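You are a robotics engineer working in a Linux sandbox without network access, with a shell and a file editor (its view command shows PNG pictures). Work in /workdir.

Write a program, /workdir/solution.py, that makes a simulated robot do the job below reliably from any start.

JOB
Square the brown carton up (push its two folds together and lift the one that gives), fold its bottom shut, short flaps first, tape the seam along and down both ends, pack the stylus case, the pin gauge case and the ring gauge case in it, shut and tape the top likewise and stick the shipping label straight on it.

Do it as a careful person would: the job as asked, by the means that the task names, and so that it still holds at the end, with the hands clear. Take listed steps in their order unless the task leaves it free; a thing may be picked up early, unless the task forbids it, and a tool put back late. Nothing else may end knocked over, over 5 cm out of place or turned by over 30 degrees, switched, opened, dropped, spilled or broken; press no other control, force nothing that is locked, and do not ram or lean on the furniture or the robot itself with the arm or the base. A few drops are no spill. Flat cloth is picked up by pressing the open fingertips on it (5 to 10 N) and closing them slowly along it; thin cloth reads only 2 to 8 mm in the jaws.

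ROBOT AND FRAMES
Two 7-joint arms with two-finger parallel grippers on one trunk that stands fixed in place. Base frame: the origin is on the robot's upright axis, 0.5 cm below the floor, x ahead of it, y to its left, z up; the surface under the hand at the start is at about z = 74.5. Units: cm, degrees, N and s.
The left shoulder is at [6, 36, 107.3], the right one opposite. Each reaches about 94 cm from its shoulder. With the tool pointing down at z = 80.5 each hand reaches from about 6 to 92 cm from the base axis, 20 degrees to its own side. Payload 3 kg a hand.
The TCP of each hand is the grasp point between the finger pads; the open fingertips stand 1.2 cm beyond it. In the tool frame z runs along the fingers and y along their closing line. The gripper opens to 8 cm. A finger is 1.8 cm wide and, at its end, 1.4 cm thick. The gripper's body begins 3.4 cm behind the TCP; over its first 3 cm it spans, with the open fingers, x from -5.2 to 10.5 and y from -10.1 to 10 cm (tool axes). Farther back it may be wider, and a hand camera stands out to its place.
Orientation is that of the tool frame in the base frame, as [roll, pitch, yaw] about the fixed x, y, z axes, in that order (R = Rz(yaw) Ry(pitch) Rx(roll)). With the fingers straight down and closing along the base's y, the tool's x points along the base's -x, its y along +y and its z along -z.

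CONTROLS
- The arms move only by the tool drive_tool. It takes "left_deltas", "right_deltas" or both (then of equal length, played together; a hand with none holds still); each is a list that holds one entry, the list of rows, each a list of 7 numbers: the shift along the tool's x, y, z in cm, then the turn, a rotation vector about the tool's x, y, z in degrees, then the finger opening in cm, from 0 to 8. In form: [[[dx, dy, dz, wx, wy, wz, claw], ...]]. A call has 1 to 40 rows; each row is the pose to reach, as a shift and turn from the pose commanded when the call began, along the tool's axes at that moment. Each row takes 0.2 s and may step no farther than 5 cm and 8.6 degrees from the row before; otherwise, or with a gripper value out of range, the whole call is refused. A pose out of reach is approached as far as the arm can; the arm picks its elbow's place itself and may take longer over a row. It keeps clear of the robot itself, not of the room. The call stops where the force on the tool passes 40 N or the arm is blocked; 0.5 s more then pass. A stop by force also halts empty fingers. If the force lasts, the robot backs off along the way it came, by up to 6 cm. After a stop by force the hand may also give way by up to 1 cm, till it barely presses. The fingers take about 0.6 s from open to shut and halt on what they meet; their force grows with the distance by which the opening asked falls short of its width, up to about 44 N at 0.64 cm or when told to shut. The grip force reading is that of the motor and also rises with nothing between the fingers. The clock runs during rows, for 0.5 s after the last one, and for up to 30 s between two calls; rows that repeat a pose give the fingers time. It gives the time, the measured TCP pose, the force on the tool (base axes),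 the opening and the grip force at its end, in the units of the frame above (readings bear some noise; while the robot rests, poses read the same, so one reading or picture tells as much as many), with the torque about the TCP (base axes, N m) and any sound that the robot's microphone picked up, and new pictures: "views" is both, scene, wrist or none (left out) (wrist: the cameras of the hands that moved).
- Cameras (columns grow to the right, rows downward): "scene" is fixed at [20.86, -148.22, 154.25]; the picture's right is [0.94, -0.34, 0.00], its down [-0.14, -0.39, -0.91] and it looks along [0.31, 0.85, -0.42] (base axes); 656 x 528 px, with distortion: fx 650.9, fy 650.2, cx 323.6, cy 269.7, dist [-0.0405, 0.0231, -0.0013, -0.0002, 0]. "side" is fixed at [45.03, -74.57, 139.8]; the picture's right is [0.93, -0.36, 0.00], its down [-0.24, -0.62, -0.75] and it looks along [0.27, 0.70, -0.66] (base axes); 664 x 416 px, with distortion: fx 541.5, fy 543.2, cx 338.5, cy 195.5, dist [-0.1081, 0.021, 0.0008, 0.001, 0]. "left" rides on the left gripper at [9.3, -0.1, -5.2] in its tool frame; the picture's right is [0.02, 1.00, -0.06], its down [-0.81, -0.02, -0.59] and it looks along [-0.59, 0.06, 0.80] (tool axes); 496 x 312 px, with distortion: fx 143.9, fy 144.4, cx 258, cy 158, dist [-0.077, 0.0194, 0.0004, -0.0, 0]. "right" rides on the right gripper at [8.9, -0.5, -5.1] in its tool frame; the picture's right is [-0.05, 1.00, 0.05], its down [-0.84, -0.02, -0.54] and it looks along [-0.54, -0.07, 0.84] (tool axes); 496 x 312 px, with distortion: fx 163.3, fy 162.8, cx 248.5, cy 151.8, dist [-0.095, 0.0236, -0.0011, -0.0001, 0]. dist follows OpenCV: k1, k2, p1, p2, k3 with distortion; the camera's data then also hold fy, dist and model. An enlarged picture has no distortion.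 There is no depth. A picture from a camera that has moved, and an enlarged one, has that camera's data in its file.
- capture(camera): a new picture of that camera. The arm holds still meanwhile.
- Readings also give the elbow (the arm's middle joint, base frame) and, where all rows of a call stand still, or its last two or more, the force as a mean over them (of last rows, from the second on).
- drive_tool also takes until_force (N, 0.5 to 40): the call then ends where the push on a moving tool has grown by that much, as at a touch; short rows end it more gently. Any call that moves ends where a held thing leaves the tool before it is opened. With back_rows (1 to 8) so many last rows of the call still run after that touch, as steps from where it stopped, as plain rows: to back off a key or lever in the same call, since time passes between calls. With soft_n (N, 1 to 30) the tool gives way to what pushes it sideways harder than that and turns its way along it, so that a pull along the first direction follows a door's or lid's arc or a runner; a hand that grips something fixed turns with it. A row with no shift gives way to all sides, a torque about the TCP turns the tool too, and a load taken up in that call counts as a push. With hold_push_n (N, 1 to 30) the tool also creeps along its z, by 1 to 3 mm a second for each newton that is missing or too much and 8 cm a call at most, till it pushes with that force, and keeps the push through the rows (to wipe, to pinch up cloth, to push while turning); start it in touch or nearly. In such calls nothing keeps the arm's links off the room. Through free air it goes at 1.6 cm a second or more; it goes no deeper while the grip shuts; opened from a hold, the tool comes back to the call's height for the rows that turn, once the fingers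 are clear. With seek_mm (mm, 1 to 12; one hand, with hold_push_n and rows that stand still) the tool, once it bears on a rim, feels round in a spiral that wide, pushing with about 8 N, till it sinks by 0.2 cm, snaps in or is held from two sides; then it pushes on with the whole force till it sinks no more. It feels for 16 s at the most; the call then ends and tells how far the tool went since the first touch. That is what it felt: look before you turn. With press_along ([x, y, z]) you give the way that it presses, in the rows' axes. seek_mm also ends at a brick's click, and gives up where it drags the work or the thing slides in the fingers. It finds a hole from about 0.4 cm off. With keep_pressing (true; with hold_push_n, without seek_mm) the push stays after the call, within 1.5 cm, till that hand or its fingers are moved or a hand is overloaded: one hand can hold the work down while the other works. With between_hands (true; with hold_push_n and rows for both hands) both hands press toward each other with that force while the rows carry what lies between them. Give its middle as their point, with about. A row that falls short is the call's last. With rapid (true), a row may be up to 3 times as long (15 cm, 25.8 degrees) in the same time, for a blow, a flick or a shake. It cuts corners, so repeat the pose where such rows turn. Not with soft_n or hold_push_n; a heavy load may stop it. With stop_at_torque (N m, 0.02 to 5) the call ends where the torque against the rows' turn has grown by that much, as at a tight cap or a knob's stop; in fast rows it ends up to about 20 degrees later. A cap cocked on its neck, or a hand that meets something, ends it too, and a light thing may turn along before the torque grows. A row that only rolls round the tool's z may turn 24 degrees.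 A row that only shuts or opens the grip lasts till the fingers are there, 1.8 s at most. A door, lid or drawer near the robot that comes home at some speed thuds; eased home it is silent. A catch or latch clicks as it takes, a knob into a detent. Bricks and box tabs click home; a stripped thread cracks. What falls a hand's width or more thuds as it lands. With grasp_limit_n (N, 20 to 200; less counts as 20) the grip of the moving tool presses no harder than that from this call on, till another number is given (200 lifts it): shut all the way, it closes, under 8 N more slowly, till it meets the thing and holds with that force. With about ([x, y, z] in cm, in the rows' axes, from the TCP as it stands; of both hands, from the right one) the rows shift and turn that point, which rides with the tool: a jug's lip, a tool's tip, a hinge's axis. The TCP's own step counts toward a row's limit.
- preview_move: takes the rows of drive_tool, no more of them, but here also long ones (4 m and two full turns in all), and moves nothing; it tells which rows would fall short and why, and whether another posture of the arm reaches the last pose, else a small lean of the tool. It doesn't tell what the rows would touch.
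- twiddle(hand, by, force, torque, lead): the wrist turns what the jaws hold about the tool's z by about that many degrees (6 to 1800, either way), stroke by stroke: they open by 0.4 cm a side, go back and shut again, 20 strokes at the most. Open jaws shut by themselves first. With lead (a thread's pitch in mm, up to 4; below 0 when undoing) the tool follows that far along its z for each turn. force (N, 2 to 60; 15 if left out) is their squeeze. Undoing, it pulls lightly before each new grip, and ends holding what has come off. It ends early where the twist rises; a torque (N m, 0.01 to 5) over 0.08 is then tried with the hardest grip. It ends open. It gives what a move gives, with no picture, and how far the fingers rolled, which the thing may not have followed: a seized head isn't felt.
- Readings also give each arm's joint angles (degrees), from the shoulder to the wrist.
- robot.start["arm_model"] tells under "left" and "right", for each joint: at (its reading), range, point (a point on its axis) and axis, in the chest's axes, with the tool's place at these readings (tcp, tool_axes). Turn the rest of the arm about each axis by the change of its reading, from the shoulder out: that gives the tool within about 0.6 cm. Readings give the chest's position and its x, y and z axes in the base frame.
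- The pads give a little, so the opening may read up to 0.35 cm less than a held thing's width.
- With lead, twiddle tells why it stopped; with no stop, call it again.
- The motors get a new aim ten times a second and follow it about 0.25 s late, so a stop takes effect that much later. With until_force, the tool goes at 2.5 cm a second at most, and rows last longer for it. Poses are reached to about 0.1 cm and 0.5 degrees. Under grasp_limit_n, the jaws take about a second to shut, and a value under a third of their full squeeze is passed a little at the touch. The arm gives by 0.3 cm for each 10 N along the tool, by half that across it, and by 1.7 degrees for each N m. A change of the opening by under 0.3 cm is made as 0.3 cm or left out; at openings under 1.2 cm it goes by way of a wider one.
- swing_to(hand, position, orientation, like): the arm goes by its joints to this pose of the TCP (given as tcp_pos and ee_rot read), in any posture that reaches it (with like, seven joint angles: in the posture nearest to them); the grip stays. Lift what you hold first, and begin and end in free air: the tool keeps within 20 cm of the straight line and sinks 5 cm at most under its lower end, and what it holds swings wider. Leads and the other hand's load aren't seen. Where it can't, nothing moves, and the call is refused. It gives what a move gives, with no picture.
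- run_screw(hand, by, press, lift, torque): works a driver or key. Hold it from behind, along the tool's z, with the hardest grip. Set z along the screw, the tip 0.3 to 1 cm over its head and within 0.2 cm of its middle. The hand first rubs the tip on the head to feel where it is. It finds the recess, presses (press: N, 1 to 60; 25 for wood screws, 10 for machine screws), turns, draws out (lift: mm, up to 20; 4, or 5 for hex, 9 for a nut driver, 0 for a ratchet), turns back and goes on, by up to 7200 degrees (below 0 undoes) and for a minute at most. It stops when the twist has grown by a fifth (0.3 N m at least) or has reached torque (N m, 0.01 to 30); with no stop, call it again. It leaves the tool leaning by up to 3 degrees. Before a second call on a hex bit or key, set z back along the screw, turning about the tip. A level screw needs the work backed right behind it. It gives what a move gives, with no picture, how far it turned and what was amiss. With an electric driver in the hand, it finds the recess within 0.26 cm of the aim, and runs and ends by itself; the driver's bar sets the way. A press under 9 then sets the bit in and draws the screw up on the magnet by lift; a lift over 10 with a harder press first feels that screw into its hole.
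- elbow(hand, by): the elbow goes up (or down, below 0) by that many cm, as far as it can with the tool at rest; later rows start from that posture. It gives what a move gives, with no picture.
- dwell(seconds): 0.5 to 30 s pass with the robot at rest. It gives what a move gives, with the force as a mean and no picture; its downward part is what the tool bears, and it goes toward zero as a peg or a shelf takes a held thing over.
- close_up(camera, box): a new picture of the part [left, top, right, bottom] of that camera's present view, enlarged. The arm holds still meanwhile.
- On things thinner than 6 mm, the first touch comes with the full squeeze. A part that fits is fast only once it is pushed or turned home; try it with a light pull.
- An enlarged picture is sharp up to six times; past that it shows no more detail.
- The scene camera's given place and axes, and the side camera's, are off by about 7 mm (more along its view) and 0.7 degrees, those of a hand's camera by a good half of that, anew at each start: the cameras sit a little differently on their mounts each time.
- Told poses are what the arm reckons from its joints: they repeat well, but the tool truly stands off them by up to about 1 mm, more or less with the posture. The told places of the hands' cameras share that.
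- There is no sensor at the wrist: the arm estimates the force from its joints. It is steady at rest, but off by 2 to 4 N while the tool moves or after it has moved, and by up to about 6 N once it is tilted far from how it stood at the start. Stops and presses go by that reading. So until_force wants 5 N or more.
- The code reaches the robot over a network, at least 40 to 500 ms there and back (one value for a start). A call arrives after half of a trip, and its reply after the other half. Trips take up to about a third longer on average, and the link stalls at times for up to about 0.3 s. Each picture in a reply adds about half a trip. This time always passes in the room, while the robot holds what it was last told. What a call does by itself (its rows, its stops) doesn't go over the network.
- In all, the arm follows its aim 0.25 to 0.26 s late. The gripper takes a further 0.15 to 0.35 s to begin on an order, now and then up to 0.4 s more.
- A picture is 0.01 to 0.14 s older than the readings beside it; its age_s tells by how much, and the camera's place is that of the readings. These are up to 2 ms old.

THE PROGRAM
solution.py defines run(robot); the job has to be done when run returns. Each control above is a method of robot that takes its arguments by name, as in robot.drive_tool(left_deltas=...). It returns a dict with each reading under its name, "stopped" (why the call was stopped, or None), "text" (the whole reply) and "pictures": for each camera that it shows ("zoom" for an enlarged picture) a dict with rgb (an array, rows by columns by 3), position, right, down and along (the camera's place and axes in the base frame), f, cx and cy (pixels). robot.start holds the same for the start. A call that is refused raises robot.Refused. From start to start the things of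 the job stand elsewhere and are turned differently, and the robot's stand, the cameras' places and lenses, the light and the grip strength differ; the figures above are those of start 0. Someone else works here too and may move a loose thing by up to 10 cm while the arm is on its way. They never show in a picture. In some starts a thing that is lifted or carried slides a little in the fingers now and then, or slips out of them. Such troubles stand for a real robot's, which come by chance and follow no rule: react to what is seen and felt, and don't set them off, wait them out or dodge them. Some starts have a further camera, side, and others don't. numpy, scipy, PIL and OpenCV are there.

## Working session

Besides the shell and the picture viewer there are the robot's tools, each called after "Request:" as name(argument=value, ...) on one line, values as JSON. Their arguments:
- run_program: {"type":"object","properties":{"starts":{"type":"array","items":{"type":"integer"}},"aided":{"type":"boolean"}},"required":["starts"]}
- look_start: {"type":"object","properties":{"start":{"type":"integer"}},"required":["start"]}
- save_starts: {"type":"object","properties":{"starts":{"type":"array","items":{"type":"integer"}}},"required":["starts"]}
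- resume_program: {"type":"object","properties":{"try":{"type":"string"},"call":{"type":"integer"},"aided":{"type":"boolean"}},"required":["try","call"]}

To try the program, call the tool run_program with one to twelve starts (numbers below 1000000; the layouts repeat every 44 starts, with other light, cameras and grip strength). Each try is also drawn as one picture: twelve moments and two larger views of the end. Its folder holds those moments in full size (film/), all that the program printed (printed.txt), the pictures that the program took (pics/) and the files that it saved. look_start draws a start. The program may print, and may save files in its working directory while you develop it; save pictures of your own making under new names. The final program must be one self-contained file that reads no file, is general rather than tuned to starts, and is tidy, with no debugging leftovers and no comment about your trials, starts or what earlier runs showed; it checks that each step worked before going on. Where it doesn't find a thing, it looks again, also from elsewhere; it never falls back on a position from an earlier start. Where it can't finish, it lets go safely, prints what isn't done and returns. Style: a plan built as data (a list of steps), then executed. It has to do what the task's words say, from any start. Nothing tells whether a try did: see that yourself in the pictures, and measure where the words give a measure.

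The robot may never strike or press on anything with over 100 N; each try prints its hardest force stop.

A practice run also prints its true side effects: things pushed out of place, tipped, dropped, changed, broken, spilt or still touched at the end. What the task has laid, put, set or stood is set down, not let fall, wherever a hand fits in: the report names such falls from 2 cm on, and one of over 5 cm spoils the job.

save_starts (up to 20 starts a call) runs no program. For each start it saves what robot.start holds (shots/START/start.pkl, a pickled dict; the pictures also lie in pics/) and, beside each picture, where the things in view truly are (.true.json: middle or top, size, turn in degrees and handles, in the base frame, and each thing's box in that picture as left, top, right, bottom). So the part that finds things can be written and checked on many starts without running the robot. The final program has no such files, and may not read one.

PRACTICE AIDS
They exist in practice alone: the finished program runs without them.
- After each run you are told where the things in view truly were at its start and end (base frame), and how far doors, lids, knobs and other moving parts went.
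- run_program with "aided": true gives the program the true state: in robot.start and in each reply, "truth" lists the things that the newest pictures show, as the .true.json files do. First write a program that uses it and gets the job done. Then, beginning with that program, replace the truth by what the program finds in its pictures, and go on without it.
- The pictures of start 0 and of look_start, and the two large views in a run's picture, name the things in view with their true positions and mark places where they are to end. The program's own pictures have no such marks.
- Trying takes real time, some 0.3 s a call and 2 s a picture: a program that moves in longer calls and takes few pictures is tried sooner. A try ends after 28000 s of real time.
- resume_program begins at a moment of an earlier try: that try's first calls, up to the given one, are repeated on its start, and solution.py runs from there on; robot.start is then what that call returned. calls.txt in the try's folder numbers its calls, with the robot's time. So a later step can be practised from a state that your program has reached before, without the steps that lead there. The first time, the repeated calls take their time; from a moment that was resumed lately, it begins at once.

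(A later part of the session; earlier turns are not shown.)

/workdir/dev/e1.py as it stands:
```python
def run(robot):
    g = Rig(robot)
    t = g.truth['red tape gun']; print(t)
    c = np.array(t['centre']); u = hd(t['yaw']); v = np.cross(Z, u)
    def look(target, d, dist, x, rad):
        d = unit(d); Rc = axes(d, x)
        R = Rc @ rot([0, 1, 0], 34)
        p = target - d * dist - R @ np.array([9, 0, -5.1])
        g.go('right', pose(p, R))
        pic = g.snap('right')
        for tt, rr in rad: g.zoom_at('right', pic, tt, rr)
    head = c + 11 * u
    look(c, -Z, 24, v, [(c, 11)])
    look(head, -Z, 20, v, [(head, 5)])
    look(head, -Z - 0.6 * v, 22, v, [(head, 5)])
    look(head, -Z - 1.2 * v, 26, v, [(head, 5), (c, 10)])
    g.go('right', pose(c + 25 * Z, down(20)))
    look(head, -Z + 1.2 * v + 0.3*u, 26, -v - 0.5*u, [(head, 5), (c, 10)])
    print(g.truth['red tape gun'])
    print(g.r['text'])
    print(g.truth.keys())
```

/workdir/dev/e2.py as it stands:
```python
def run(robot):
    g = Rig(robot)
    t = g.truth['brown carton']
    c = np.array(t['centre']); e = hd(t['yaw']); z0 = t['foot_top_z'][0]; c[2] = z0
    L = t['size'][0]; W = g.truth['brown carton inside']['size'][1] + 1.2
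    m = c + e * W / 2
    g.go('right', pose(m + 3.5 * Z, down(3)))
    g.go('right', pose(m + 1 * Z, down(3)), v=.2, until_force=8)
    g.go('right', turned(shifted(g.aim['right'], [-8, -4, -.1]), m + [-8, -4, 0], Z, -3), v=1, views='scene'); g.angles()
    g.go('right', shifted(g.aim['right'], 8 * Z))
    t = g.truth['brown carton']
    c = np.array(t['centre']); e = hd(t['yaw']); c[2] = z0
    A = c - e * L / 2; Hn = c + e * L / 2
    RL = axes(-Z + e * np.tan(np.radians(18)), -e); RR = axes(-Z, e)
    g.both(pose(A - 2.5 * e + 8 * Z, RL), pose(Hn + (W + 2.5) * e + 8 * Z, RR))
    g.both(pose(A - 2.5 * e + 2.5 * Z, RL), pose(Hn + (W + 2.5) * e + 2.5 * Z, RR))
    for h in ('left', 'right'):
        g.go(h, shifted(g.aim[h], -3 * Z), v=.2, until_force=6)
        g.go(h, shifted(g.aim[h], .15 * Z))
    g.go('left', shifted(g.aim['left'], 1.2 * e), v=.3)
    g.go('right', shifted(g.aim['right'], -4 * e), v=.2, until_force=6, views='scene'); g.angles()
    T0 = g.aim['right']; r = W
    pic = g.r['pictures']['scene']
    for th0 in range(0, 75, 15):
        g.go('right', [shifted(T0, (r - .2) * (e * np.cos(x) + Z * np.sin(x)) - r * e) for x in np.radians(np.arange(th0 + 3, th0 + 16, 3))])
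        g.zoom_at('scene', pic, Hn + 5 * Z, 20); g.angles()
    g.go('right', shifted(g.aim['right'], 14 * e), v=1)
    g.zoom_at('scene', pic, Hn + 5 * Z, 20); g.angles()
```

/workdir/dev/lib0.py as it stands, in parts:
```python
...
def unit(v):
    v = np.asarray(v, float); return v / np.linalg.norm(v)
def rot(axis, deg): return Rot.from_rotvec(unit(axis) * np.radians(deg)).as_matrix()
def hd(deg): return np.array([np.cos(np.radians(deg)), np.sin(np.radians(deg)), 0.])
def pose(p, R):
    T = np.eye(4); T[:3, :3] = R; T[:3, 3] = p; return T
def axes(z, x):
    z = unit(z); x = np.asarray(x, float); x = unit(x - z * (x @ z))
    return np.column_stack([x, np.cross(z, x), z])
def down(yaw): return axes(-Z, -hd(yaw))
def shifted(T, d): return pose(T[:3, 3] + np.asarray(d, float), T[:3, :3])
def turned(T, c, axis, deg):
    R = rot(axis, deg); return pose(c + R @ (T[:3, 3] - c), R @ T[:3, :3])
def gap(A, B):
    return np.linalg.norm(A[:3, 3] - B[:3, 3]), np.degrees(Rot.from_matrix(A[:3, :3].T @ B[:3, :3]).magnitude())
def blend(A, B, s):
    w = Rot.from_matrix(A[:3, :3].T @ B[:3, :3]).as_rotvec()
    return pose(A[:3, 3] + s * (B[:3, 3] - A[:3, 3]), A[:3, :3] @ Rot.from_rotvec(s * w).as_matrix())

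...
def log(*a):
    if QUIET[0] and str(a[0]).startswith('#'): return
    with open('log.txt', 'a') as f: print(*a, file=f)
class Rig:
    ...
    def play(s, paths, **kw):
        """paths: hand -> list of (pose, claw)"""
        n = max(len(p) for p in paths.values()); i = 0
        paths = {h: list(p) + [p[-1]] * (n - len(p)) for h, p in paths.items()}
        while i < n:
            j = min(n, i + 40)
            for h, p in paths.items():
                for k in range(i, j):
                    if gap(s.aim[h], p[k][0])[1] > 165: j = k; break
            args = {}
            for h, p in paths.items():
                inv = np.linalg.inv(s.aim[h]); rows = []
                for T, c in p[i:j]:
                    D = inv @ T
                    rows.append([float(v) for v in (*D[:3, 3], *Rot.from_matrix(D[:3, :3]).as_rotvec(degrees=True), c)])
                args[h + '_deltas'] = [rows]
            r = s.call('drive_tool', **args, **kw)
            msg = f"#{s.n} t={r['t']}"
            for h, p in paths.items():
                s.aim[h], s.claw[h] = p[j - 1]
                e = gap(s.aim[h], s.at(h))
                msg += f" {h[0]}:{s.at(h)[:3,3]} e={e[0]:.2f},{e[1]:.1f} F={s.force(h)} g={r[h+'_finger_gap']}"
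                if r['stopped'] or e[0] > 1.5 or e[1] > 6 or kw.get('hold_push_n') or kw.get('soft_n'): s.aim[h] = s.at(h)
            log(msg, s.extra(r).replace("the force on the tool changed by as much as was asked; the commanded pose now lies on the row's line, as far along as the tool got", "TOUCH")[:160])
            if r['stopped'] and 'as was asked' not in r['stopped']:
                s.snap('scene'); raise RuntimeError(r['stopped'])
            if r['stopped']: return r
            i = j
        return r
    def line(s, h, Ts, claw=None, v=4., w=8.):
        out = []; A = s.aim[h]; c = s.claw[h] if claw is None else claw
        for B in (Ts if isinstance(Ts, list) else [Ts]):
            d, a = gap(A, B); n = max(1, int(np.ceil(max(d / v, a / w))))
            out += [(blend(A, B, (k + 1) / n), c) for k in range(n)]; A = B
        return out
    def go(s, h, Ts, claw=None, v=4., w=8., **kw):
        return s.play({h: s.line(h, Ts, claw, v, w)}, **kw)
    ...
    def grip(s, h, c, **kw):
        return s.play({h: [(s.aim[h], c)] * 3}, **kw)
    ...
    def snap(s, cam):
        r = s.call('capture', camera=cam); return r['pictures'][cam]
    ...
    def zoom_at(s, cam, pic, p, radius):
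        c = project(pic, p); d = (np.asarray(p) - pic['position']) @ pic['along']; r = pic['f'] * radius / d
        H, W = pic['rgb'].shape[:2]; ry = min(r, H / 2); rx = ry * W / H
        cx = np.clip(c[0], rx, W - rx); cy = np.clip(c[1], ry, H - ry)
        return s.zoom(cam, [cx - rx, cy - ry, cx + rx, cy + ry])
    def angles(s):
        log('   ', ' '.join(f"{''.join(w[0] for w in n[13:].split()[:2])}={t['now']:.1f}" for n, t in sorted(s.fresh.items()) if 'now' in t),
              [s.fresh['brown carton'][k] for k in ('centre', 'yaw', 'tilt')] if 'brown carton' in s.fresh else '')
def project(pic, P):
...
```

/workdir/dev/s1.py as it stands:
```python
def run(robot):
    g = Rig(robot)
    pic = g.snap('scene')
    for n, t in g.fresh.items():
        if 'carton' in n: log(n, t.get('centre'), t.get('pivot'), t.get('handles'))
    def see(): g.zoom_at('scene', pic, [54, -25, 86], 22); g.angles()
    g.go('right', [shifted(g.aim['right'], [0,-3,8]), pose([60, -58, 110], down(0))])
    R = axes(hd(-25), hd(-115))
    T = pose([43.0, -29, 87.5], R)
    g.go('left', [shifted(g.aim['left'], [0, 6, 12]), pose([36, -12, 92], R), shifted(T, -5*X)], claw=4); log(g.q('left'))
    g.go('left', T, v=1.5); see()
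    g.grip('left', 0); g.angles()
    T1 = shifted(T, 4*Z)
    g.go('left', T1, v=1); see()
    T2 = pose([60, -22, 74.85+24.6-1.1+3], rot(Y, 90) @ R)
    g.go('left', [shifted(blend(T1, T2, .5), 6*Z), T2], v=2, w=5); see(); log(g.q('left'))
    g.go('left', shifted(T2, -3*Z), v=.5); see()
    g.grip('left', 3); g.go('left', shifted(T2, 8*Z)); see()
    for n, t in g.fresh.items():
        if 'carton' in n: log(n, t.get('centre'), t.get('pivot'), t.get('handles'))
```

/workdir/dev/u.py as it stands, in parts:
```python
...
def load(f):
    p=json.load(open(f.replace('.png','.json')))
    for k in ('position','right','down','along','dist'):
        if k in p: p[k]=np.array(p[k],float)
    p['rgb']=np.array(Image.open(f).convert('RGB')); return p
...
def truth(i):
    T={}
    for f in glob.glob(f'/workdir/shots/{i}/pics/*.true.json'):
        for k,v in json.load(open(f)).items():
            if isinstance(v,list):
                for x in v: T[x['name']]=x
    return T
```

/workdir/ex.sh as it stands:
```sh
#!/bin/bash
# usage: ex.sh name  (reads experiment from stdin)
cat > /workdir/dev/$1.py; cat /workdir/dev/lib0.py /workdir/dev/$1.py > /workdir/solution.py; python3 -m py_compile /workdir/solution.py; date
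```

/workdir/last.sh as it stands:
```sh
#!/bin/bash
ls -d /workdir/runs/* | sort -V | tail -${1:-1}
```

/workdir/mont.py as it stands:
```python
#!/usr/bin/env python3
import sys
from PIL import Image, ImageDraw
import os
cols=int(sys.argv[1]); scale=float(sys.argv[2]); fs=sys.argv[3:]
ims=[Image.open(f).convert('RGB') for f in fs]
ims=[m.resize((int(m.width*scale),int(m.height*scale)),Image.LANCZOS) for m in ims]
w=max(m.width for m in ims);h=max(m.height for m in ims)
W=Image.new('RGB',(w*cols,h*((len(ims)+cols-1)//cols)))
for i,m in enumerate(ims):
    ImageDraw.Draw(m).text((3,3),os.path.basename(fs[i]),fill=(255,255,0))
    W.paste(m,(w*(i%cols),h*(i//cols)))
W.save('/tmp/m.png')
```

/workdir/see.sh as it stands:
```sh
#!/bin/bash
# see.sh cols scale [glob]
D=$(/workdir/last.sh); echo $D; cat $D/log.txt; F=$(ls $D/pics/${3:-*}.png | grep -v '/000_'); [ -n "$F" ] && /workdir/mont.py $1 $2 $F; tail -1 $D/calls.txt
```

View /tmp/m.png

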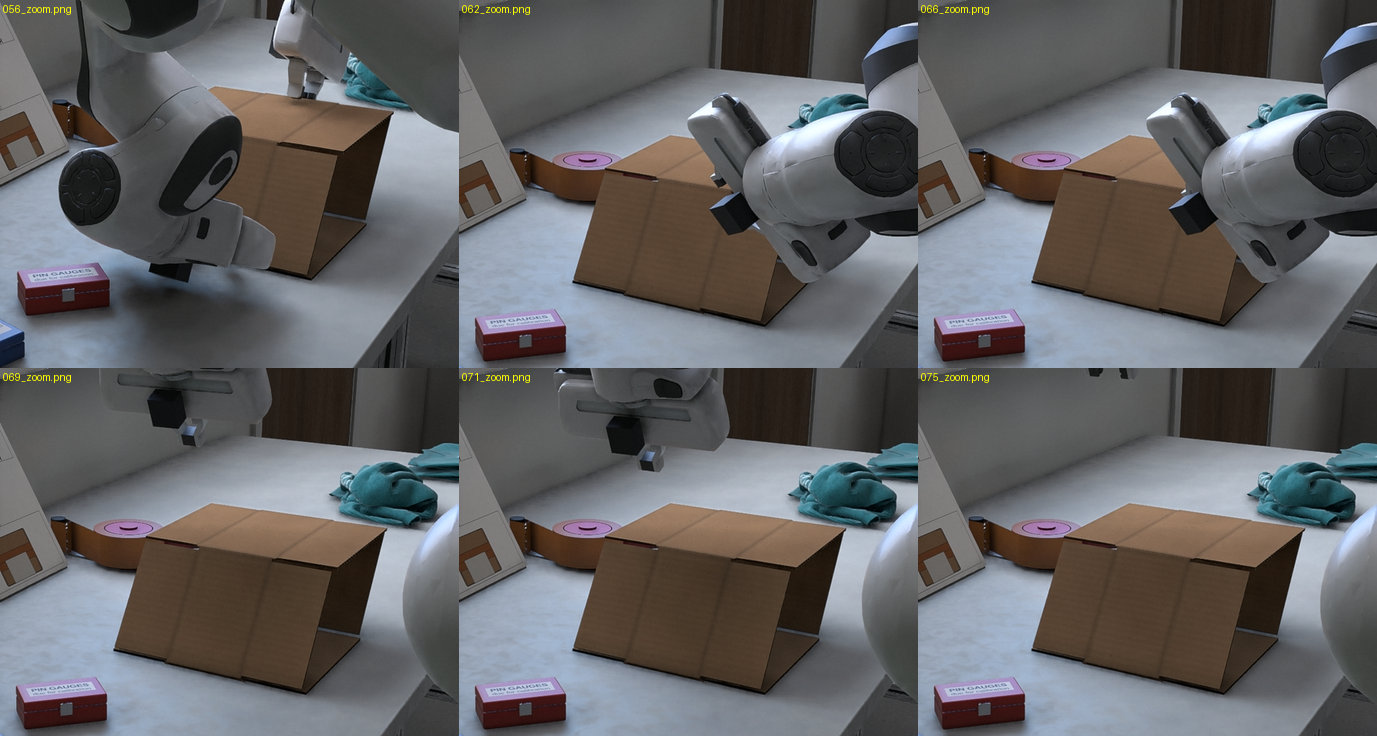

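```bash
cd /workdir && python3 - <<'E'
import sys; sys.path.insert(0,'dev')
from u import *
s=pickle.load(open('shots/2/start.pkl','rb'))
print(s.keys()); m=s['arm_model']; print(m['right']); print(s['chest position'],s['chest axes'])
S=2.4
im=np.full((5*215,8*330//1,3),255,np.uint8)
im=np.full((7*175,6*300,3),255,np.uint8); S=2.
for i in range(40):
    T=truth(i); ox=(i%6)*300; oy=(i//6)*175
    px=lambda p:(int(ox+(60-p[1])*S),int(oy+(110-p[0])*S))
    cv2.rectangle(im,(ox,oy),(ox+299,oy+174),(0,0,0))
    cv2.line(im,px((110,0)),px((25,0)),(220,220,220)); cv2.line(im,px((50,60)),px((50,-90)),(220,220,220))
    def box(c,sz,yaw,col):
        u=hd(yaw);v=np.cross(Z,u);c=np.array(c)
        cv2.polylines(im,[np.array([px(c+a*u*sz[0]/2+b*v*sz[1]/2) for a,b in((1,1),(1,-1),(-1,-1),(-1,1))])],True,col,1,cv2.LINE_AA)
    for n,t in T.items():
        if 'size' in t and 'centre' in t and n!='brown carton':
            col={'stylus case':(255,0,0),'pin gauge case':(0,0,255),'ring gauge case':(0,80,150),'red tape gun':(200,0,200),'carton leaflet':(0,150,0)}.get(n,(90,90,90))
            box(t['centre'],t['size'],t['yaw'],col)
    t=T.get('brown carton inside')
    if t:
        e=hd(t['yaw']);b=np.cross(e,Z);L=t['size'][0]+1.2;W=t['size'][1]+1.2
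        c=np.array(t['top'])-4.4*b+e*W/2
        box(c,(L+W,10+W),t['yaw'],(0,120,200)); cv2.arrowedLine(im,px(c),px(c+10*e),(0,120,200))
    cv2.putText(im,str(i),(ox+3,oy+14),0,.5,(0,0,0))
cv2.imwrite('/tmp/m.png',im)
E
```

```text
dict_keys(['stopped', 'text', 't', 'left_tcp_pos', 'left_ee_rot', 'left_contact_force', 'left_wrist_torque', 'left_finger_gap', 'left_gripper_force', 'left_joint angles', 'left_elbow', 'right_tcp_pos', 'right_ee_rot', 'right_contact_force', 'right_wrist_torque', 'right_finger_gap', 'right_gripper_force', 'right_joint angles', 'right_elbow', 'chest position', 'chest axes', 'pictures', 'arm_model'])
{'at': [1.72, -12.16, 4.75, 131.07, 1.16, 61.06, 5.84], 'range': [[-164.0, 164.0], [-99.0, 99.0], [-164.0, 164.0], [6.0, 174.0], [-164.0, 164.0], [-33.0, 179.0], [-209.0, 119.0]], 'point': [[6.0, -36.0, 0.0], [6.0, -36.0, 0.0], [-0.65, -36.2, 30.89], [7.36, -35.28, 32.62], [44.75, -31.31, 21.25], [44.75, -31.31, 21.25], [53.5, -30.41, 10.55]], 'axis': [[0.0, 0.0, 1.0], [-0.03, 0.9996, 0.0], [-0.2105, -0.0063, 0.9776], [-0.1108, 0.9937, -0.0174], [0.8706, 0.0886, -0.484], [-0.1011, 0.9949, 0.0002], [-0.0002, 0.0002, -1.0]], 'slides': [False, False, False, False, False, False, False], 'tcp': [53.5, -30.41, 0.55], 'tool_axes': [[-1.0, 0.0006, 0.0002], [0.0006, 1.0, 0.0002], [-0.0002, 0.0002, -1.0]]}
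[-0.02, -0.01, 107.3] [[1.0, 0.0003, 0.0], [-0.0003, 1.0, 0.0], [0.0, 0.0, 1.0]]
```

View /tmp/m.png

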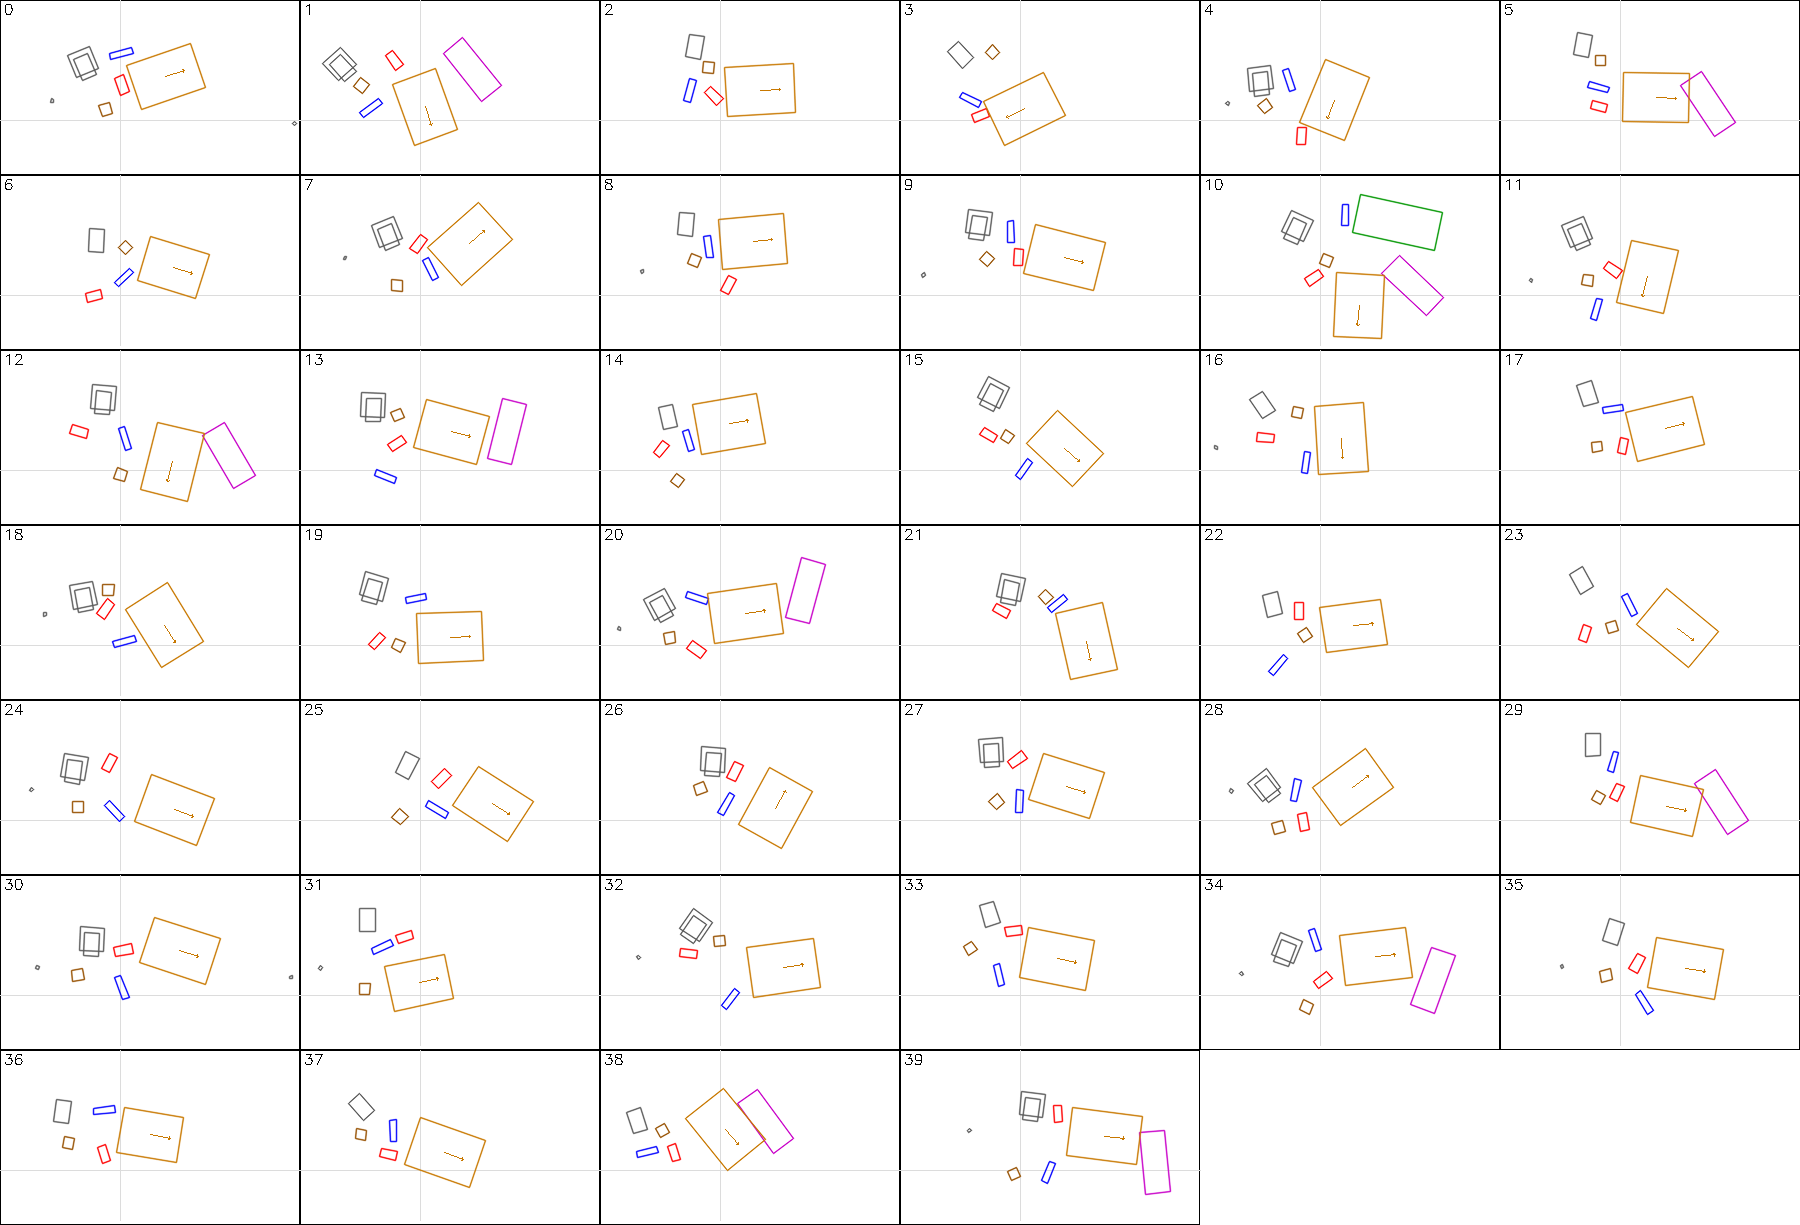

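```bash
cd /workdir && cat > dev/kin.py <<'E'
import numpy as np
from scipy.spatial.transform import Rotation as Rot
LO=np.array([-164,-99,-164,6,-164,-33,-209.]); HI=np.array([164,99,164,174,164,179,119.])
SH={'left':np.array([6,36,107.3]),'right':np.array([6,-36,107.3])}
HOME=np.array([0,0,0,120,0,60,0.])
OFF=np.array([[0,0,0],[0,0,0],[0,0,31.6],[8.25,0,0],[-8.25,0,38.4],[0,0,0],[-8.8,0,0]],float)
def chain(h,q):
    p=SH[h].copy();R=np.eye(3);P=[];A=[];Rs=[]
    for i,a in enumerate(np.radians(q)):
        p=p+R@OFF[i];c,s=np.cos(a),np.sin(a)
        R=R@(np.array([[c,0,s],[0,1,0],[-s,0,c]]) if i%2 else np.array([[c,-s,0],[s,c,0],[0,0,1]]))
        P.append(p);A.append(R[:,1 if i%2 else 2]);Rs.append(R)
    T=np.eye(4);T[:3,:3]=R;T[:3,3]=p+20.7*R[:,2]
    return T,np.array(P),np.array(A),Rs
def ik(h,T,q,it=30,pull=0.,home=HOME):
    q=np.array(q,float)
    for k in range(it):
        F,P,A,_=chain(h,q)
        e=np.r_[(T[:3,3]-F[:3,3])/30,Rot.from_matrix(T[:3,:3]@F[:3,:3].T).as_rotvec()]
        J=np.vstack([np.cross(A,F[:3,3]-P).T/30,A.T])
        Ji=J.T@np.linalg.inv(J@J.T+1e-3*np.eye(6))
        d=np.degrees(Ji@e)
        if pull and k<it-6:
            gq=(home-q)*np.array([1,1,1,.3,.5,.3,.1])+2*np.maximum(0,LO+25-q)-2*np.maximum(0,q-HI+25)
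            d+=pull*(np.eye(7)-Ji@J)@gq
        elif np.linalg.norm(e)<1e-3: break
        q=np.clip(q+d*min(1,20/(np.abs(d).max()+1e-9)),LO,HI)
    return q,np.linalg.norm(e)*30
def margin(q): return np.minimum(q-LO,HI-q).min()
def follow(h,Ts,q=HOME,pull=.1,show=True):
    from lib0 import blend,gap
    A=chain(h,q)[0]
    for B in Ts:
        d,a=gap(A,B);n=max(1,int(max(d/5,a/10)));worst=0;m=999
        for k in range(n):
            q,e=ik(h,blend(A,B,(k+1)/n),q,12,pull);worst=max(worst,e);m=min(m,margin(q))
        A=B;P=chain(h,q)[1]
        if show: print(h,'q',q.round(0),'err %.1f margin %.0f'%(worst,m),'elbow',P[3].round(0),'wrist',P[5].round(0))
    return q
E
cd dev; python3 - <<'E'
from kin import *; from lib0 import *
print(chain('right',[1.72, -12.16, 4.75, 131.07, 1.16, 61.06, 5.84])[0])
print(chain('left',[137.2,79.9,-75.8,132.5,164,36.5,35.2])[:2])
for h,q in (('right',[-13.2,15.4,-0.8,122.4,68.7,86.8,40.5]),('left',[-3.2,38.2,20.1,124.9,103.3,91.2,15.5])):
    T=chain(h,q)[0];print(T[:3,3],T[:3,2]); follow(h,[T])
import pickle
m=pickle.load(open('../shots/2/start.pkl','rb'))['arm_model']['left'];print(m)
E
```

```text
[[ -1.     0.    -0.    53.5 ]
 [  0.     1.     0.   -30.41]
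 [  0.     0.    -1.   107.86]
 [  0.     0.     0.     1.  ]]
(array([[-0.44,  0.62,  0.65, 43.76],
       [ 0.76, -0.13,  0.63, 82.02],
       [ 0.47,  0.78, -0.41, 91.15],
       [ 0.  ,  0.  ,  0.  ,  1.  ]]), array([[  6.  ,  36.  , 107.3 ],
       [  6.  ,  36.  , 107.3 ],
       [-16.83,  57.14, 112.84],
       [-11.65,  63.25, 110.85],
       [ 23.94,  75.06,  99.18],
       [ 23.94,  75.06,  99.18],
       [ 30.23,  68.92,  99.72]]))
[ 58.57 -29.73 100.31] [-0.    0.96 -0.29]
right q [-11.  15.  -3. 122.  69.  87.  40.] err 0.0 margin 52 elbow [ 22. -40. 136.] wrist [ 53. -48. 113.]
[52.07 71.15 92.44] [-0.    0.95  0.3 ]
left q [ -1.  38.  18. 125. 104.  92.  16.] err 0.0 margin 49 elbow [ 32.  38. 127.] wrist [50. 49. 94.]
{'at': [8.76, -12.59, 6.14, 131.8, 1.51, 60.74, 14.02], 'range': [[-164.0, 164.0], [-99.0, 99.0], [-164.0, 164.0], [6.0, 174.0], [-164.0, 164.0], [-33.0, 179.0], [-209.0, 119.0]], 'point': [[6.0, 36.0, 0.0], [6.0, 36.0, 0.0], [-0.81, 37.05, 30.84], [6.97, 34.96, 32.63], [43.33, 25.66, 21.05], [43.33, 25.66, 21.05], [51.87, 23.54, 10.35]], 'axis': [[0.0, 0.0, -1.0], [0.1523, 0.9883, 0.0], [0.2154, -0.0332, -0.976], [0.2545, 0.9668, 0.0233], [-0.8464, 0.2111, 0.4889], [0.2421, 0.9703, 0.0002], [0.0001, -0.0003, 1.0]], 'slides': [False, False, False, False, False, False, False], 'tcp': [51.87, 23.54, 0.35], 'tool_axes': [[-1.0, -0.0001, 0.0001], [-0.0001, 1.0, 0.0003], [-0.0001, 0.0003, -1.0]]}
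```

```bash
cd /workdir/dev && python3 - <<'E'
import re
s=open('kin.py').read()
s=s.replace("for i,a in enumerate(np.radians(q)):","sg=SG[h]\n    for i,a in enumerate(np.radians(q)*sg):").replace("A.append(R[:,1 if i%2 else 2])","A.append(sg[i]*R[:,1 if i%2 else 2])").replace("HOME=np","SG={'right':np.ones(7),'left':np.array([-1,1,-1,1,-1,1,-1.])}\nHOME=np",1)
open('kin.py','w').write(s)
E
python3 - <<'E'
from kin import *; from lib0 import *
print(chain('left',[137.2,79.9,-75.8,132.5,164,36.5,35.2])[:2])
e=-Y;d=e*np.cos(np.radians(56.6))+Z*np.sin(np.radians(56.6))
for h,p in (('left',[43,-19,81.4]),('right',[43,-41,84])):
  for t in (30,45):
    R=axes(X*np.cos(np.radians(t))-d*np.sin(np.radians(t)),-d)
    print(h,t);T=pose(p,R);follow(h,[shifted(T,15*Z),T,pose([60,p[1],98],rot(Y,90)@R)])
for yaw in (-25,-45,-60):
  for s in (1,-1):
    R=axes(hd(yaw)-.2*Z,hd(yaw+90*s));T=pose([43,-29,87.5],R);print(yaw,s)
    follow('left',[shifted(T,[10,20,15]),T,pose([60,-25,98],rot(Y,90)@R)])
E
```

```text
(array([[ -0.44,  -0.62,   0.65,  43.76],
       [ -0.76,  -0.13,  -0.63, -10.02],
       [  0.47,  -0.78,  -0.41,  91.15],
       [  0.  ,   0.  ,   0.  ,   1.  ]]), array([[  6.  ,  36.  , 107.3 ],
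       [  6.  ,  36.  , 107.3 ],
       [-16.83,  14.86, 112.84],
       [-11.65,   8.75, 110.85],
       [ 23.94,  -3.06,  99.18],
       [ 23.94,  -3.06,  99.18],
       [ 30.23,   3.08,  99.72]]))
left 30
left q [ 52.  33.  22. 102. -81.  80.  94.] err 0.0 margin 25 elbow [ 18.  16. 130.] wrist [ 25. -18. 110.]
left q [ 58.  49.  14.  96. -85.  76. 105.] err 0.0 margin 14 elbow [ 20.  10. 122.] wrist [ 26. -19.  96.]
left q [ 40.  57.   8.  43.  -2. 106.  14.] err 7.8 margin 26 elbow [ 29.  15. 117.] wrist [ 57. -13. 119.]
left 45
left q [ 52.  34.  21.  94. -66.  81.  85.] err 0.0 margin 34 elbow [ 18.  15. 129.] wrist [ 28. -19. 113.]
left q [ 57.  49.  14.  91. -69.  74.  95.] err 0.0 margin 24 elbow [ 20.  10. 122.] wrist [ 29. -20.  99.]
left q [ 43.  75.   7.  12.   1. 131.  15.] err 12.7 margin 6 elbow [ 29.  13. 107.] wrist [ 57. -13. 117.]
right 30
right q [  -2.  -33.  -13.  171.  126.   30. -113.] err 0.0 margin 3 elbow [ -4. -38. 138.] wrist [ 27. -42. 115.]
right q [ -10.    6.  -11.  168.  139.   61. -137.] err 0.0 margin 2 elbow [ 17. -40. 138.] wrist [ 28. -45. 101.]
right q [ -6.  21.  -4. 102.  13.  85.  19.] err 0.0 margin 12 elbow [ 25. -39. 134.] wrist [ 61. -45. 120.]
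right 45
right q [ 10. -34. -23. 170.  91.  21. -83.] err 0.0 margin 4 elbow [ -5. -41. 138.] wrist [ 28. -41. 115.]
right q [  -6.    3.  -13.  163.  123.   46. -122.] err 0.0 margin 6 elbow [ 16. -39. 138.] wrist [ 32. -45. 103.]
right q [ -9.  31.  -4.  88.  17. 104.  18.] err 0.0 margin 15 elbow [ 29. -40. 130.] wrist [ 66. -48. 119.]
-25 1
left q [  24.   12.   23.  127. -145.   42.   63.] err 0.0 margin 19 elbow [ 17.  27. 137.] wrist [ 38.   3. 114.]
left q [  51.   45.   19.  101. -132.   62.   54.] err 0.0 margin 22 elbow [ 21.  13. 124.] wrist [ 28. -16.  99.]
left q [ 30.  56.  25.  54.   6.  64. -51.] err 0.0 margin 39 elbow [ 31.  18. 119.] wrist [ 57. -11. 115.]
-25 -1
left q [  46.   10.    1.  131.  164.   43. -111.] err 26.7 margin 0 elbow [ 15.  26. 137.] wrist [ 36.   3. 113.]
left q [   4.   99.   81.  107.  164.   87. -177.] err 31.5 margin 0 elbow [ 36.  26. 101.] wrist [ 29. -12.  95.]
left q [  -9.   99.  115.  145.  164.   92. -175.] err 80.2 margin 0 elbow [ 39.  34. 106.] wrist [ 18.   4. 122.]
-45 1
left q [  13.   12.   31.  126. -164.   35.   84.] err 8.9 margin 0 elbow [ 18.  29. 137.] wrist [ 40.   5. 115.]
left q [  44.   43.   21.  104. -158.   49.   64.] err 5.4 margin 0 elbow [ 23.  15. 125.] wrist [ 32. -13.  99.]
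left q [ 14.  55.  43.  73.  12.  42. -66.] err 0.0 margin 8 elbow [ 33.  23. 121.] wrist [ 56.  -7. 111.]
-45 -1
left q [ 30.  11.  14. 126. 164.  35. -91.] err 7.5 margin 0 elbow [ 17.  27. 137.] wrist [ 40.   4. 115.]
left q [   7.   70.   62.  109.  164.   59. -150.] err 17.9 margin 0 elbow [ 36.  25. 114.] wrist [34. -9. 96.]
left q [ -13.   99.  111.  128.  164.   68. -182.] err 72.5 margin 0 elbow [ 39.  36. 105.] wrist [ 32.   0. 121.]
-60 1
left q [   1.   13.   41.  128. -164.   37.  101.] err 23.8 margin 0 elbow [ 19.  30. 137.] wrist [ 41.   7. 114.]
left q [  45.   42.   16.  104. -164.   42.   79.] err 19.6 margin 0 elbow [ 23.  15. 126.] wrist [ 35. -12. 100.]
left q [ 41.  66. -17.  47. -89. -33.  76.] err 20.5 margin 0 elbow [ 32.  17. 113.] wrist [ 65.  -4. 107.]
-60 -1
left q [ 23.  11.  19. 126. 150.  37. -72.] err 0.0 margin 14 elbow [ 18.  28. 137.] wrist [ 41.   6. 115.]
left q [  32.   45.   30.  104.  164.   42. -110.] err 7.7 margin 0 elbow [ 27.  18. 124.] wrist [ 36. -11. 100.]
left q [25. 48. 24. 76. 58. 44. 82.] err 5.4 margin 0 elbow [ 30.  21. 123.] wrist [ 56.  -7. 110.]
```

```bash
cd /workdir && sed -i "s/            if r\['stopped'\] and 'as was asked' not in r\['stopped'\]:/            if 'out of reach' in r['text'] or r['stopped'] and 'as was asked' not in r['stopped']:/" dev/lib0.py && ./ex.sh s1 <<'E'
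def run(robot):
    g = Rig(robot)
    pic = g.snap('scene')
    def see(): g.zoom_at('scene', pic, [54, -25, 86], 22); g.angles()
    g.go('right', [shifted(g.aim['right'], [0,-3,8]), pose([55, -50, 105], down(0))])
    g.go('left', [shifted(g.aim['left'], [0, 3, 12]), pose([45, 25, 115], down(0))])
    d = -Y*np.cos(np.radians(56.6))+Z*np.sin(np.radians(56.6))
    R = axes(X - d, -d)
    T = pose([42.9, -40.5, 83.35], R)
    g.go('right', [shifted(T, [-2, -3, 14]), shifted(T, -4*X)], claw=3); log(g.q('right'))
    g.go('right', T, v=1.5); see()
    g.grip('right', 0); g.angles()
    T1 = shifted(T, 4*Z)
    g.go('right', T1, v=1); see()
    T2 = pose([58, -33, 74.85+24.1-.6+3], rot(Y, 90) @ R)
    g.go('right', [shifted(blend(T1, T2, .5), 6*Z), T2], v=2, w=5); see(); log(g.q('right'))
    g.go('right', shifted(T2, -3*Z), v=.5); see()
    g.grip('right', 3); g.go('right', shifted(T2, 8*Z)); see()
    for n, t in g.fresh.items():
        if 'carton' in n: log(n, t.get('centre'), t.get('pivot'), t.get('axis'))
E
```

```text
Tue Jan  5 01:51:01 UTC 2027
```

Request:
resume_program(try="016_start2", call=42, aided=true)

```text
start 2: the program ran to its end; ended at 94 s after 16 calls; force stops 0; side effects: none; picture: runs/024_start2/film.png
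truly, at the start (base frame, cm): brown carton middle [64.6, -13.0, 75.0], turned -87.0 degrees; stylus case middle [64.8, 15.0, 76.2], turned -15.0 degrees; brown carton inside top [60.2, -13.2, 82.4], turned -87.0 degrees; pin gauge case middle [62.2, 3.1, 76.4], turned -134.0 degrees; ring gauge case middle [76.2, 5.6, 76.5], turned -95.0 degrees; shipping label middle [86.7, 12.5, 82.4], turned -100.0 degrees; brown carton back bottom flap middle [56.6, -27.9, 75.9], turned to 0.0 degrees (shut 90.0, open 0.0); brown carton right bottom flap middle [57.2, -30.5, 75.3], turned to -0.0 degrees (shut 90.0, open 0.0); brown carton back wall middle [65.3, -27.4, 75.9], turned to 178.0 degrees (shut 90.0, open 0.0); brown carton right wall middle [65.5, -30.1, 75.3], turned to 2.0 degrees (shut 90.0, open 0.0); brown carton front bottom flap middle [55.9, -13.5, 75.0], turned to 0.0 degrees (shut 90.0, open 0.0); brown carton left bottom flap middle [56.1, -10.8, 75.7], turned to 0.0 degrees (shut 90.0, open 0.0); brown carton back top flap middle [74.0, -27.0, 75.9], turned to 0.0 degrees (shut 90.0, open 0.0); brown carton right top flap middle [73.8, -29.6, 75.3], turned to -0.0 degrees (shut 90.0, open 0.0); brown carton left wall middle [64.5, -10.4, 75.7], turned to 2.0 degrees (shut 90.0, open 0.0); brown carton front top flap middle [73.3, -12.6, 75.0], turned to 0.0 degrees (shut 90.0, open 0.0)
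truly, at the end (base frame, cm): brown carton middle [52.4, -18.0, 87.2], turned -105.0 degrees; stylus case middle [64.8, 15.0, 76.2], turned -15.0 degrees; brown carton inside top [59.5, -19.8, 91.6], turned -105.0 degrees; pin gauge case middle [62.2, 3.1, 76.4], turned -134.0 degrees; ring gauge case middle [76.2, 5.6, 76.5], turned -95.0 degrees; shipping label middle [86.7, 12.5, 82.4], turned -100.0 degrees; brown carton right bottom flap middle [56.0, -31.7, 95.5], turned to -0.1 degrees (shut 90.0, open 0.0); brown carton back bottom flap middle [64.7, -26.0, 95.9], turned to 0.0 degrees (shut 90.0, open 0.0); brown carton front bottom flap middle [52.4, -18.0, 95.9], turned to 0.0 degrees (shut 90.0, open 0.0); brown carton back wall middle [64.8, -26.0, 87.2], turned to 109.0 degrees (shut 90.0, open 0.0); brown carton left bottom flap middle [61.2, -12.3, 95.5], turned to -0.0 degrees (shut 90.0, open 0.0); brown carton left wall middle [61.2, -12.3, 87.2], turned to 71.0 degrees (shut 90.0, open 0.0); brown carton right top flap middle [56.0, -31.7, 78.9], turned to -0.0 degrees (shut 90.0, open 0.0); brown carton back top flap middle [64.7, -26.0, 78.5], turned to 1.5 degrees (shut 90.0, open 0.0); brown carton front top flap middle [52.4, -18.0, 78.5], turned to 0.2 degrees (shut 90.0, open 0.0); brown carton left top flap middle [61.2, -12.3, 78.9], turned to -0.0 degrees (shut 90.0, open 0.0)
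truly, parts that move: brown carton back bottom flap turns from 90 (shut) to 0 (open) degrees: 0 at the start, 0 to 0 on the way, 0 at the end; brown carton right bottom flap turns from 90 (shut) to 0 (open) degrees: -0 at the start, -4.1 to 0.5 on the way, -0.1 at the end; brown carton back wall turns from 90 (shut) to 0 (open) degrees: 178 at the start, 109 to 178 on the way, 109 at the end; brown carton right wall turns from 90 (shut) to 0 (open) degrees: 2 at the start, 2 to 71 on the way, 71 at the end; brown carton front bottom flap turns from 90 (shut) to 0 (open) degrees: 0 at the start, 0 to 0 on the way, 0 at the end; brown carton left bottom flap turns from 90 (shut) to 0 (open) degrees: 0 at the start, 0 to 0 on the way, -0 at the end; brown carton back top flap turns from 90 (shut) to 0 (open) degrees: 0 at the start, 0 to 1.9 on the way, 1.5 at the end; brown carton right top flap turns from 90 (shut) to 0 (open) degrees: -0 at the start, -0 to -0 on the way, -0 at the end
```

```bash
cd /workdir && ./see.sh 3 .6 '*zoom'
```

```text
/workdir/runs/024_start2
#2 t=68.7 r:[ 55.05 -50.18 104.92] e=0.20,0.3 F=[-0.3  2.  -0.9] g=3.96 
#3 t=73.8 l:[ 45.04  24.77 115.17] e=0.29,0.4 F=[-0.8  0.1  1.7] g=4.0 
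#4 t=76.8 r:[ 38.85 -40.54  83.35] e=0.06,0.1 F=[ 1.1  3.7 -0.3] g=2.94 
[  -8.5    0.6  -13.2  169.1  122.7   47.9 -126.2]
#5 t=78.2 r:[ 42.92 -40.53  83.31] e=0.05,0.2 F=[ 0.6  4.  -0.9] g=2.94 
    bb=0.0 bt=0.0 bw=122.4 fb=0.0 ft=0.0 lb=-0.0 lw=57.6 rb=-0.0 rt=-0.0 rw=57.6 [[54.3, -25.1, 75.0], -89.0, 0]
#7 t=80.3 r:[ 42.92 -40.54  83.31] e=0.06,0.1 F=[ 0.5  4.1 -0.9] g=0.32 
    bb=0.0 bt=0.0 bw=123.4 fb=0.0 ft=0.1 lb=-0.0 lw=56.6 rb=0.5 rt=-0.0 rw=56.6 [[54.3, -25.1, 75.0], -89.0, 0]
#8 t=81.9 r:[ 42.92 -40.57  87.31] e=0.08,0.3 F=[ 1.1  3.1 -0.8] g=0.32 
    bb=0.0 bt=0.0 bw=125.5 fb=0.0 ft=0.1 lb=-0.0 lw=54.5 rb=-0.4 rt=-0.0 rw=54.5 [[54.5, -25.3, 78.5], -90.0, 3]
#10 t=86.8 r:[ 58.03 -33.1  101.31] e=0.11,0.4 F=[ 0.2  2.3 -0.6] g=0.32 
    bb=0.0 bt=0.0 bw=109.6 fb=0.0 ft=0.1 lb=-0.0 lw=70.4 rb=-4.1 rt=-0.0 rw=70.4 [[51.9, -18.1, 89.2], -104.0, 92]
[ -8.9  23.4   4.3  95.9  19.1 101.   26. ]
#12 t=89.2 r:[ 58.11 -33.13  98.76] e=0.44,0.3 F=[ 0.   1.6 10.1] g=0.32 
    bb=0.0 bt=1.9 bw=109.1 fb=0.0 ft=0.2 lb=-0.0 lw=70.9 rb=-0.0 rt=-0.0 rw=70.9 [[52.3, -18.0, 87.2], -105.0, 90]
#14 t=92.4 r:[ 58.1  -33.14  98.77] e=0.45,0.4 F=[ 0.8  1.5 -0.1] g=3.01 
#15 t=93.8 r:[ 58.08 -33.18 109.29] e=0.21,0.5 F=[1.1 1.9 0.6] g=3.01 
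    bb=0.0 bt=1.5 bw=109.0 fb=0.0 ft=0.2 lb=-0.0 lw=71.0 rb=-0.1 rt=-0.0 rw=71.0 [[52.4, -18.0, 87.2], -105.0, 90]
brown carton [52.4, -18.0, 87.2] None None
brown carton inside None None None
brown carton right bottom flap [56.0, -31.7, 95.5] [56.0, -31.7, 91.8] [-0.83, 0.55, 0.0]
brown carton back bottom flap [64.7, -26.0, 95.9] [64.8, -26.0, 92.2] [-0.25, -0.97, 0.0]
brown carton front bottom flap [52.4, -18.0, 95.9] [52.4, -18.0, 92.2] [0.25, 0.97, 0.0]
brown carton right wall [56.0, -31.7, 87.2] [50.0, -27.5, 87.2] [0.0, 0.0, 1.0]
brown carton back wall [64.8, -26.0, 87.2] [62.1, -35.5, 87.2] [0.0, 0.0, 1.0]
brown carton left bottom flap [61.2, -12.3, 95.5] [61.2, -12.3, 91.8] [0.83, -0.55, 0.0]
brown carton left wall [61.2, -12.3, 87.2] [67.1, -16.5, 87.2] [0.0, 0.0, 1.0]
brown carton right top flap [56.0, -31.7, 78.9] [56.0, -31.7, 82.5] [0.83, -0.55, 0.0]
brown carton back top flap [64.7, -26.0, 78.5] [64.8, -26.0, 82.2] [0.25, 0.97, 0.0]
brown carton front top flap [52.4, -18.0, 78.5] [52.4, -18.0, 82.2] [-0.25, -0.97, 0.0]
58 94.0 s close_up
```

View /tmp/m.png

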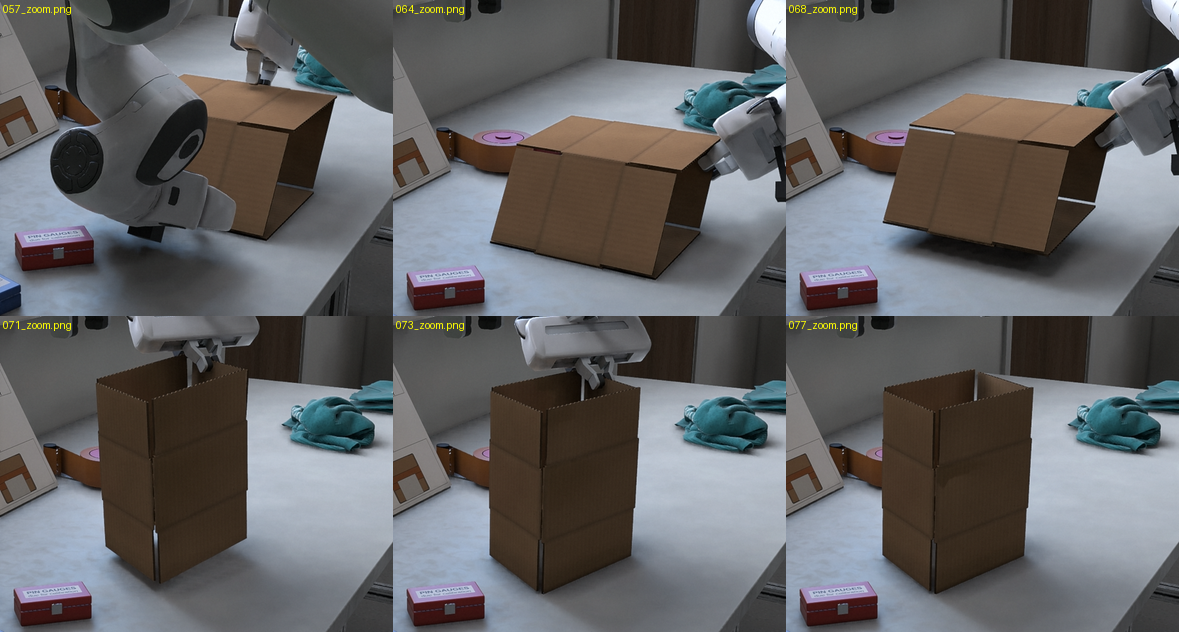

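```bash
cd /workdir
./ex.sh s2 <<'E'
def run(robot):
    g = Rig(robot)
    pic = g.snap('scene')
    def see(): g.zoom_at('scene', pic, [58, -22, 90], 17); g.angles()
    h = unit([.83, -.55, 0]); n = np.cross(Z, h); P = np.array([56.0, -31.7, 91.8]) - 1.0 * h
    T = pose(P + 6.2 * Z, axes(-Z, -h))
    g.go('right', [shifted(T, 8*Z), T], v=2); g.grip('right', 0)
    ax = np.cross(Z, n)
    for a in (10, 20, 30):
        g.go('right', turned(T, P, ax, a), v=.5); g.angles(); log(np.array(g.r['right_wrist_torque']) @ ax)
    see()
    g.grip('right', 3); g.angles()
    g.go('right', g.aim['right'] @ pose([0,0,-6], np.eye(3))); g.angles()
    R = axes(-Z - .15*h, hd(160))
    def F(a, r=4.5): return pose(P + r * (n * np.sin(np.radians(a)) + Z * np.cos(np.radians(a))) + 1.4 * Z - 1.3*n*(a<90), R)
    g.go('right', shifted(F(10, 7), 3*Z), claw=0); g.grip('right', 0)
    for a, r in ((20, 7), (35, 6.8), (50, 6.5), (65, 6), (80, 5.5), (89, 5.5), (105, 4), (120, 4.5)):
        g.go('right', F(a, r), v=.5); g.angles()
        if a in (50, 89, 120): see()
    g.go('right', shifted(g.aim['right'], 14*Z), v=2); see()
E
```

```text
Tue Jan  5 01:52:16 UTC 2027
```

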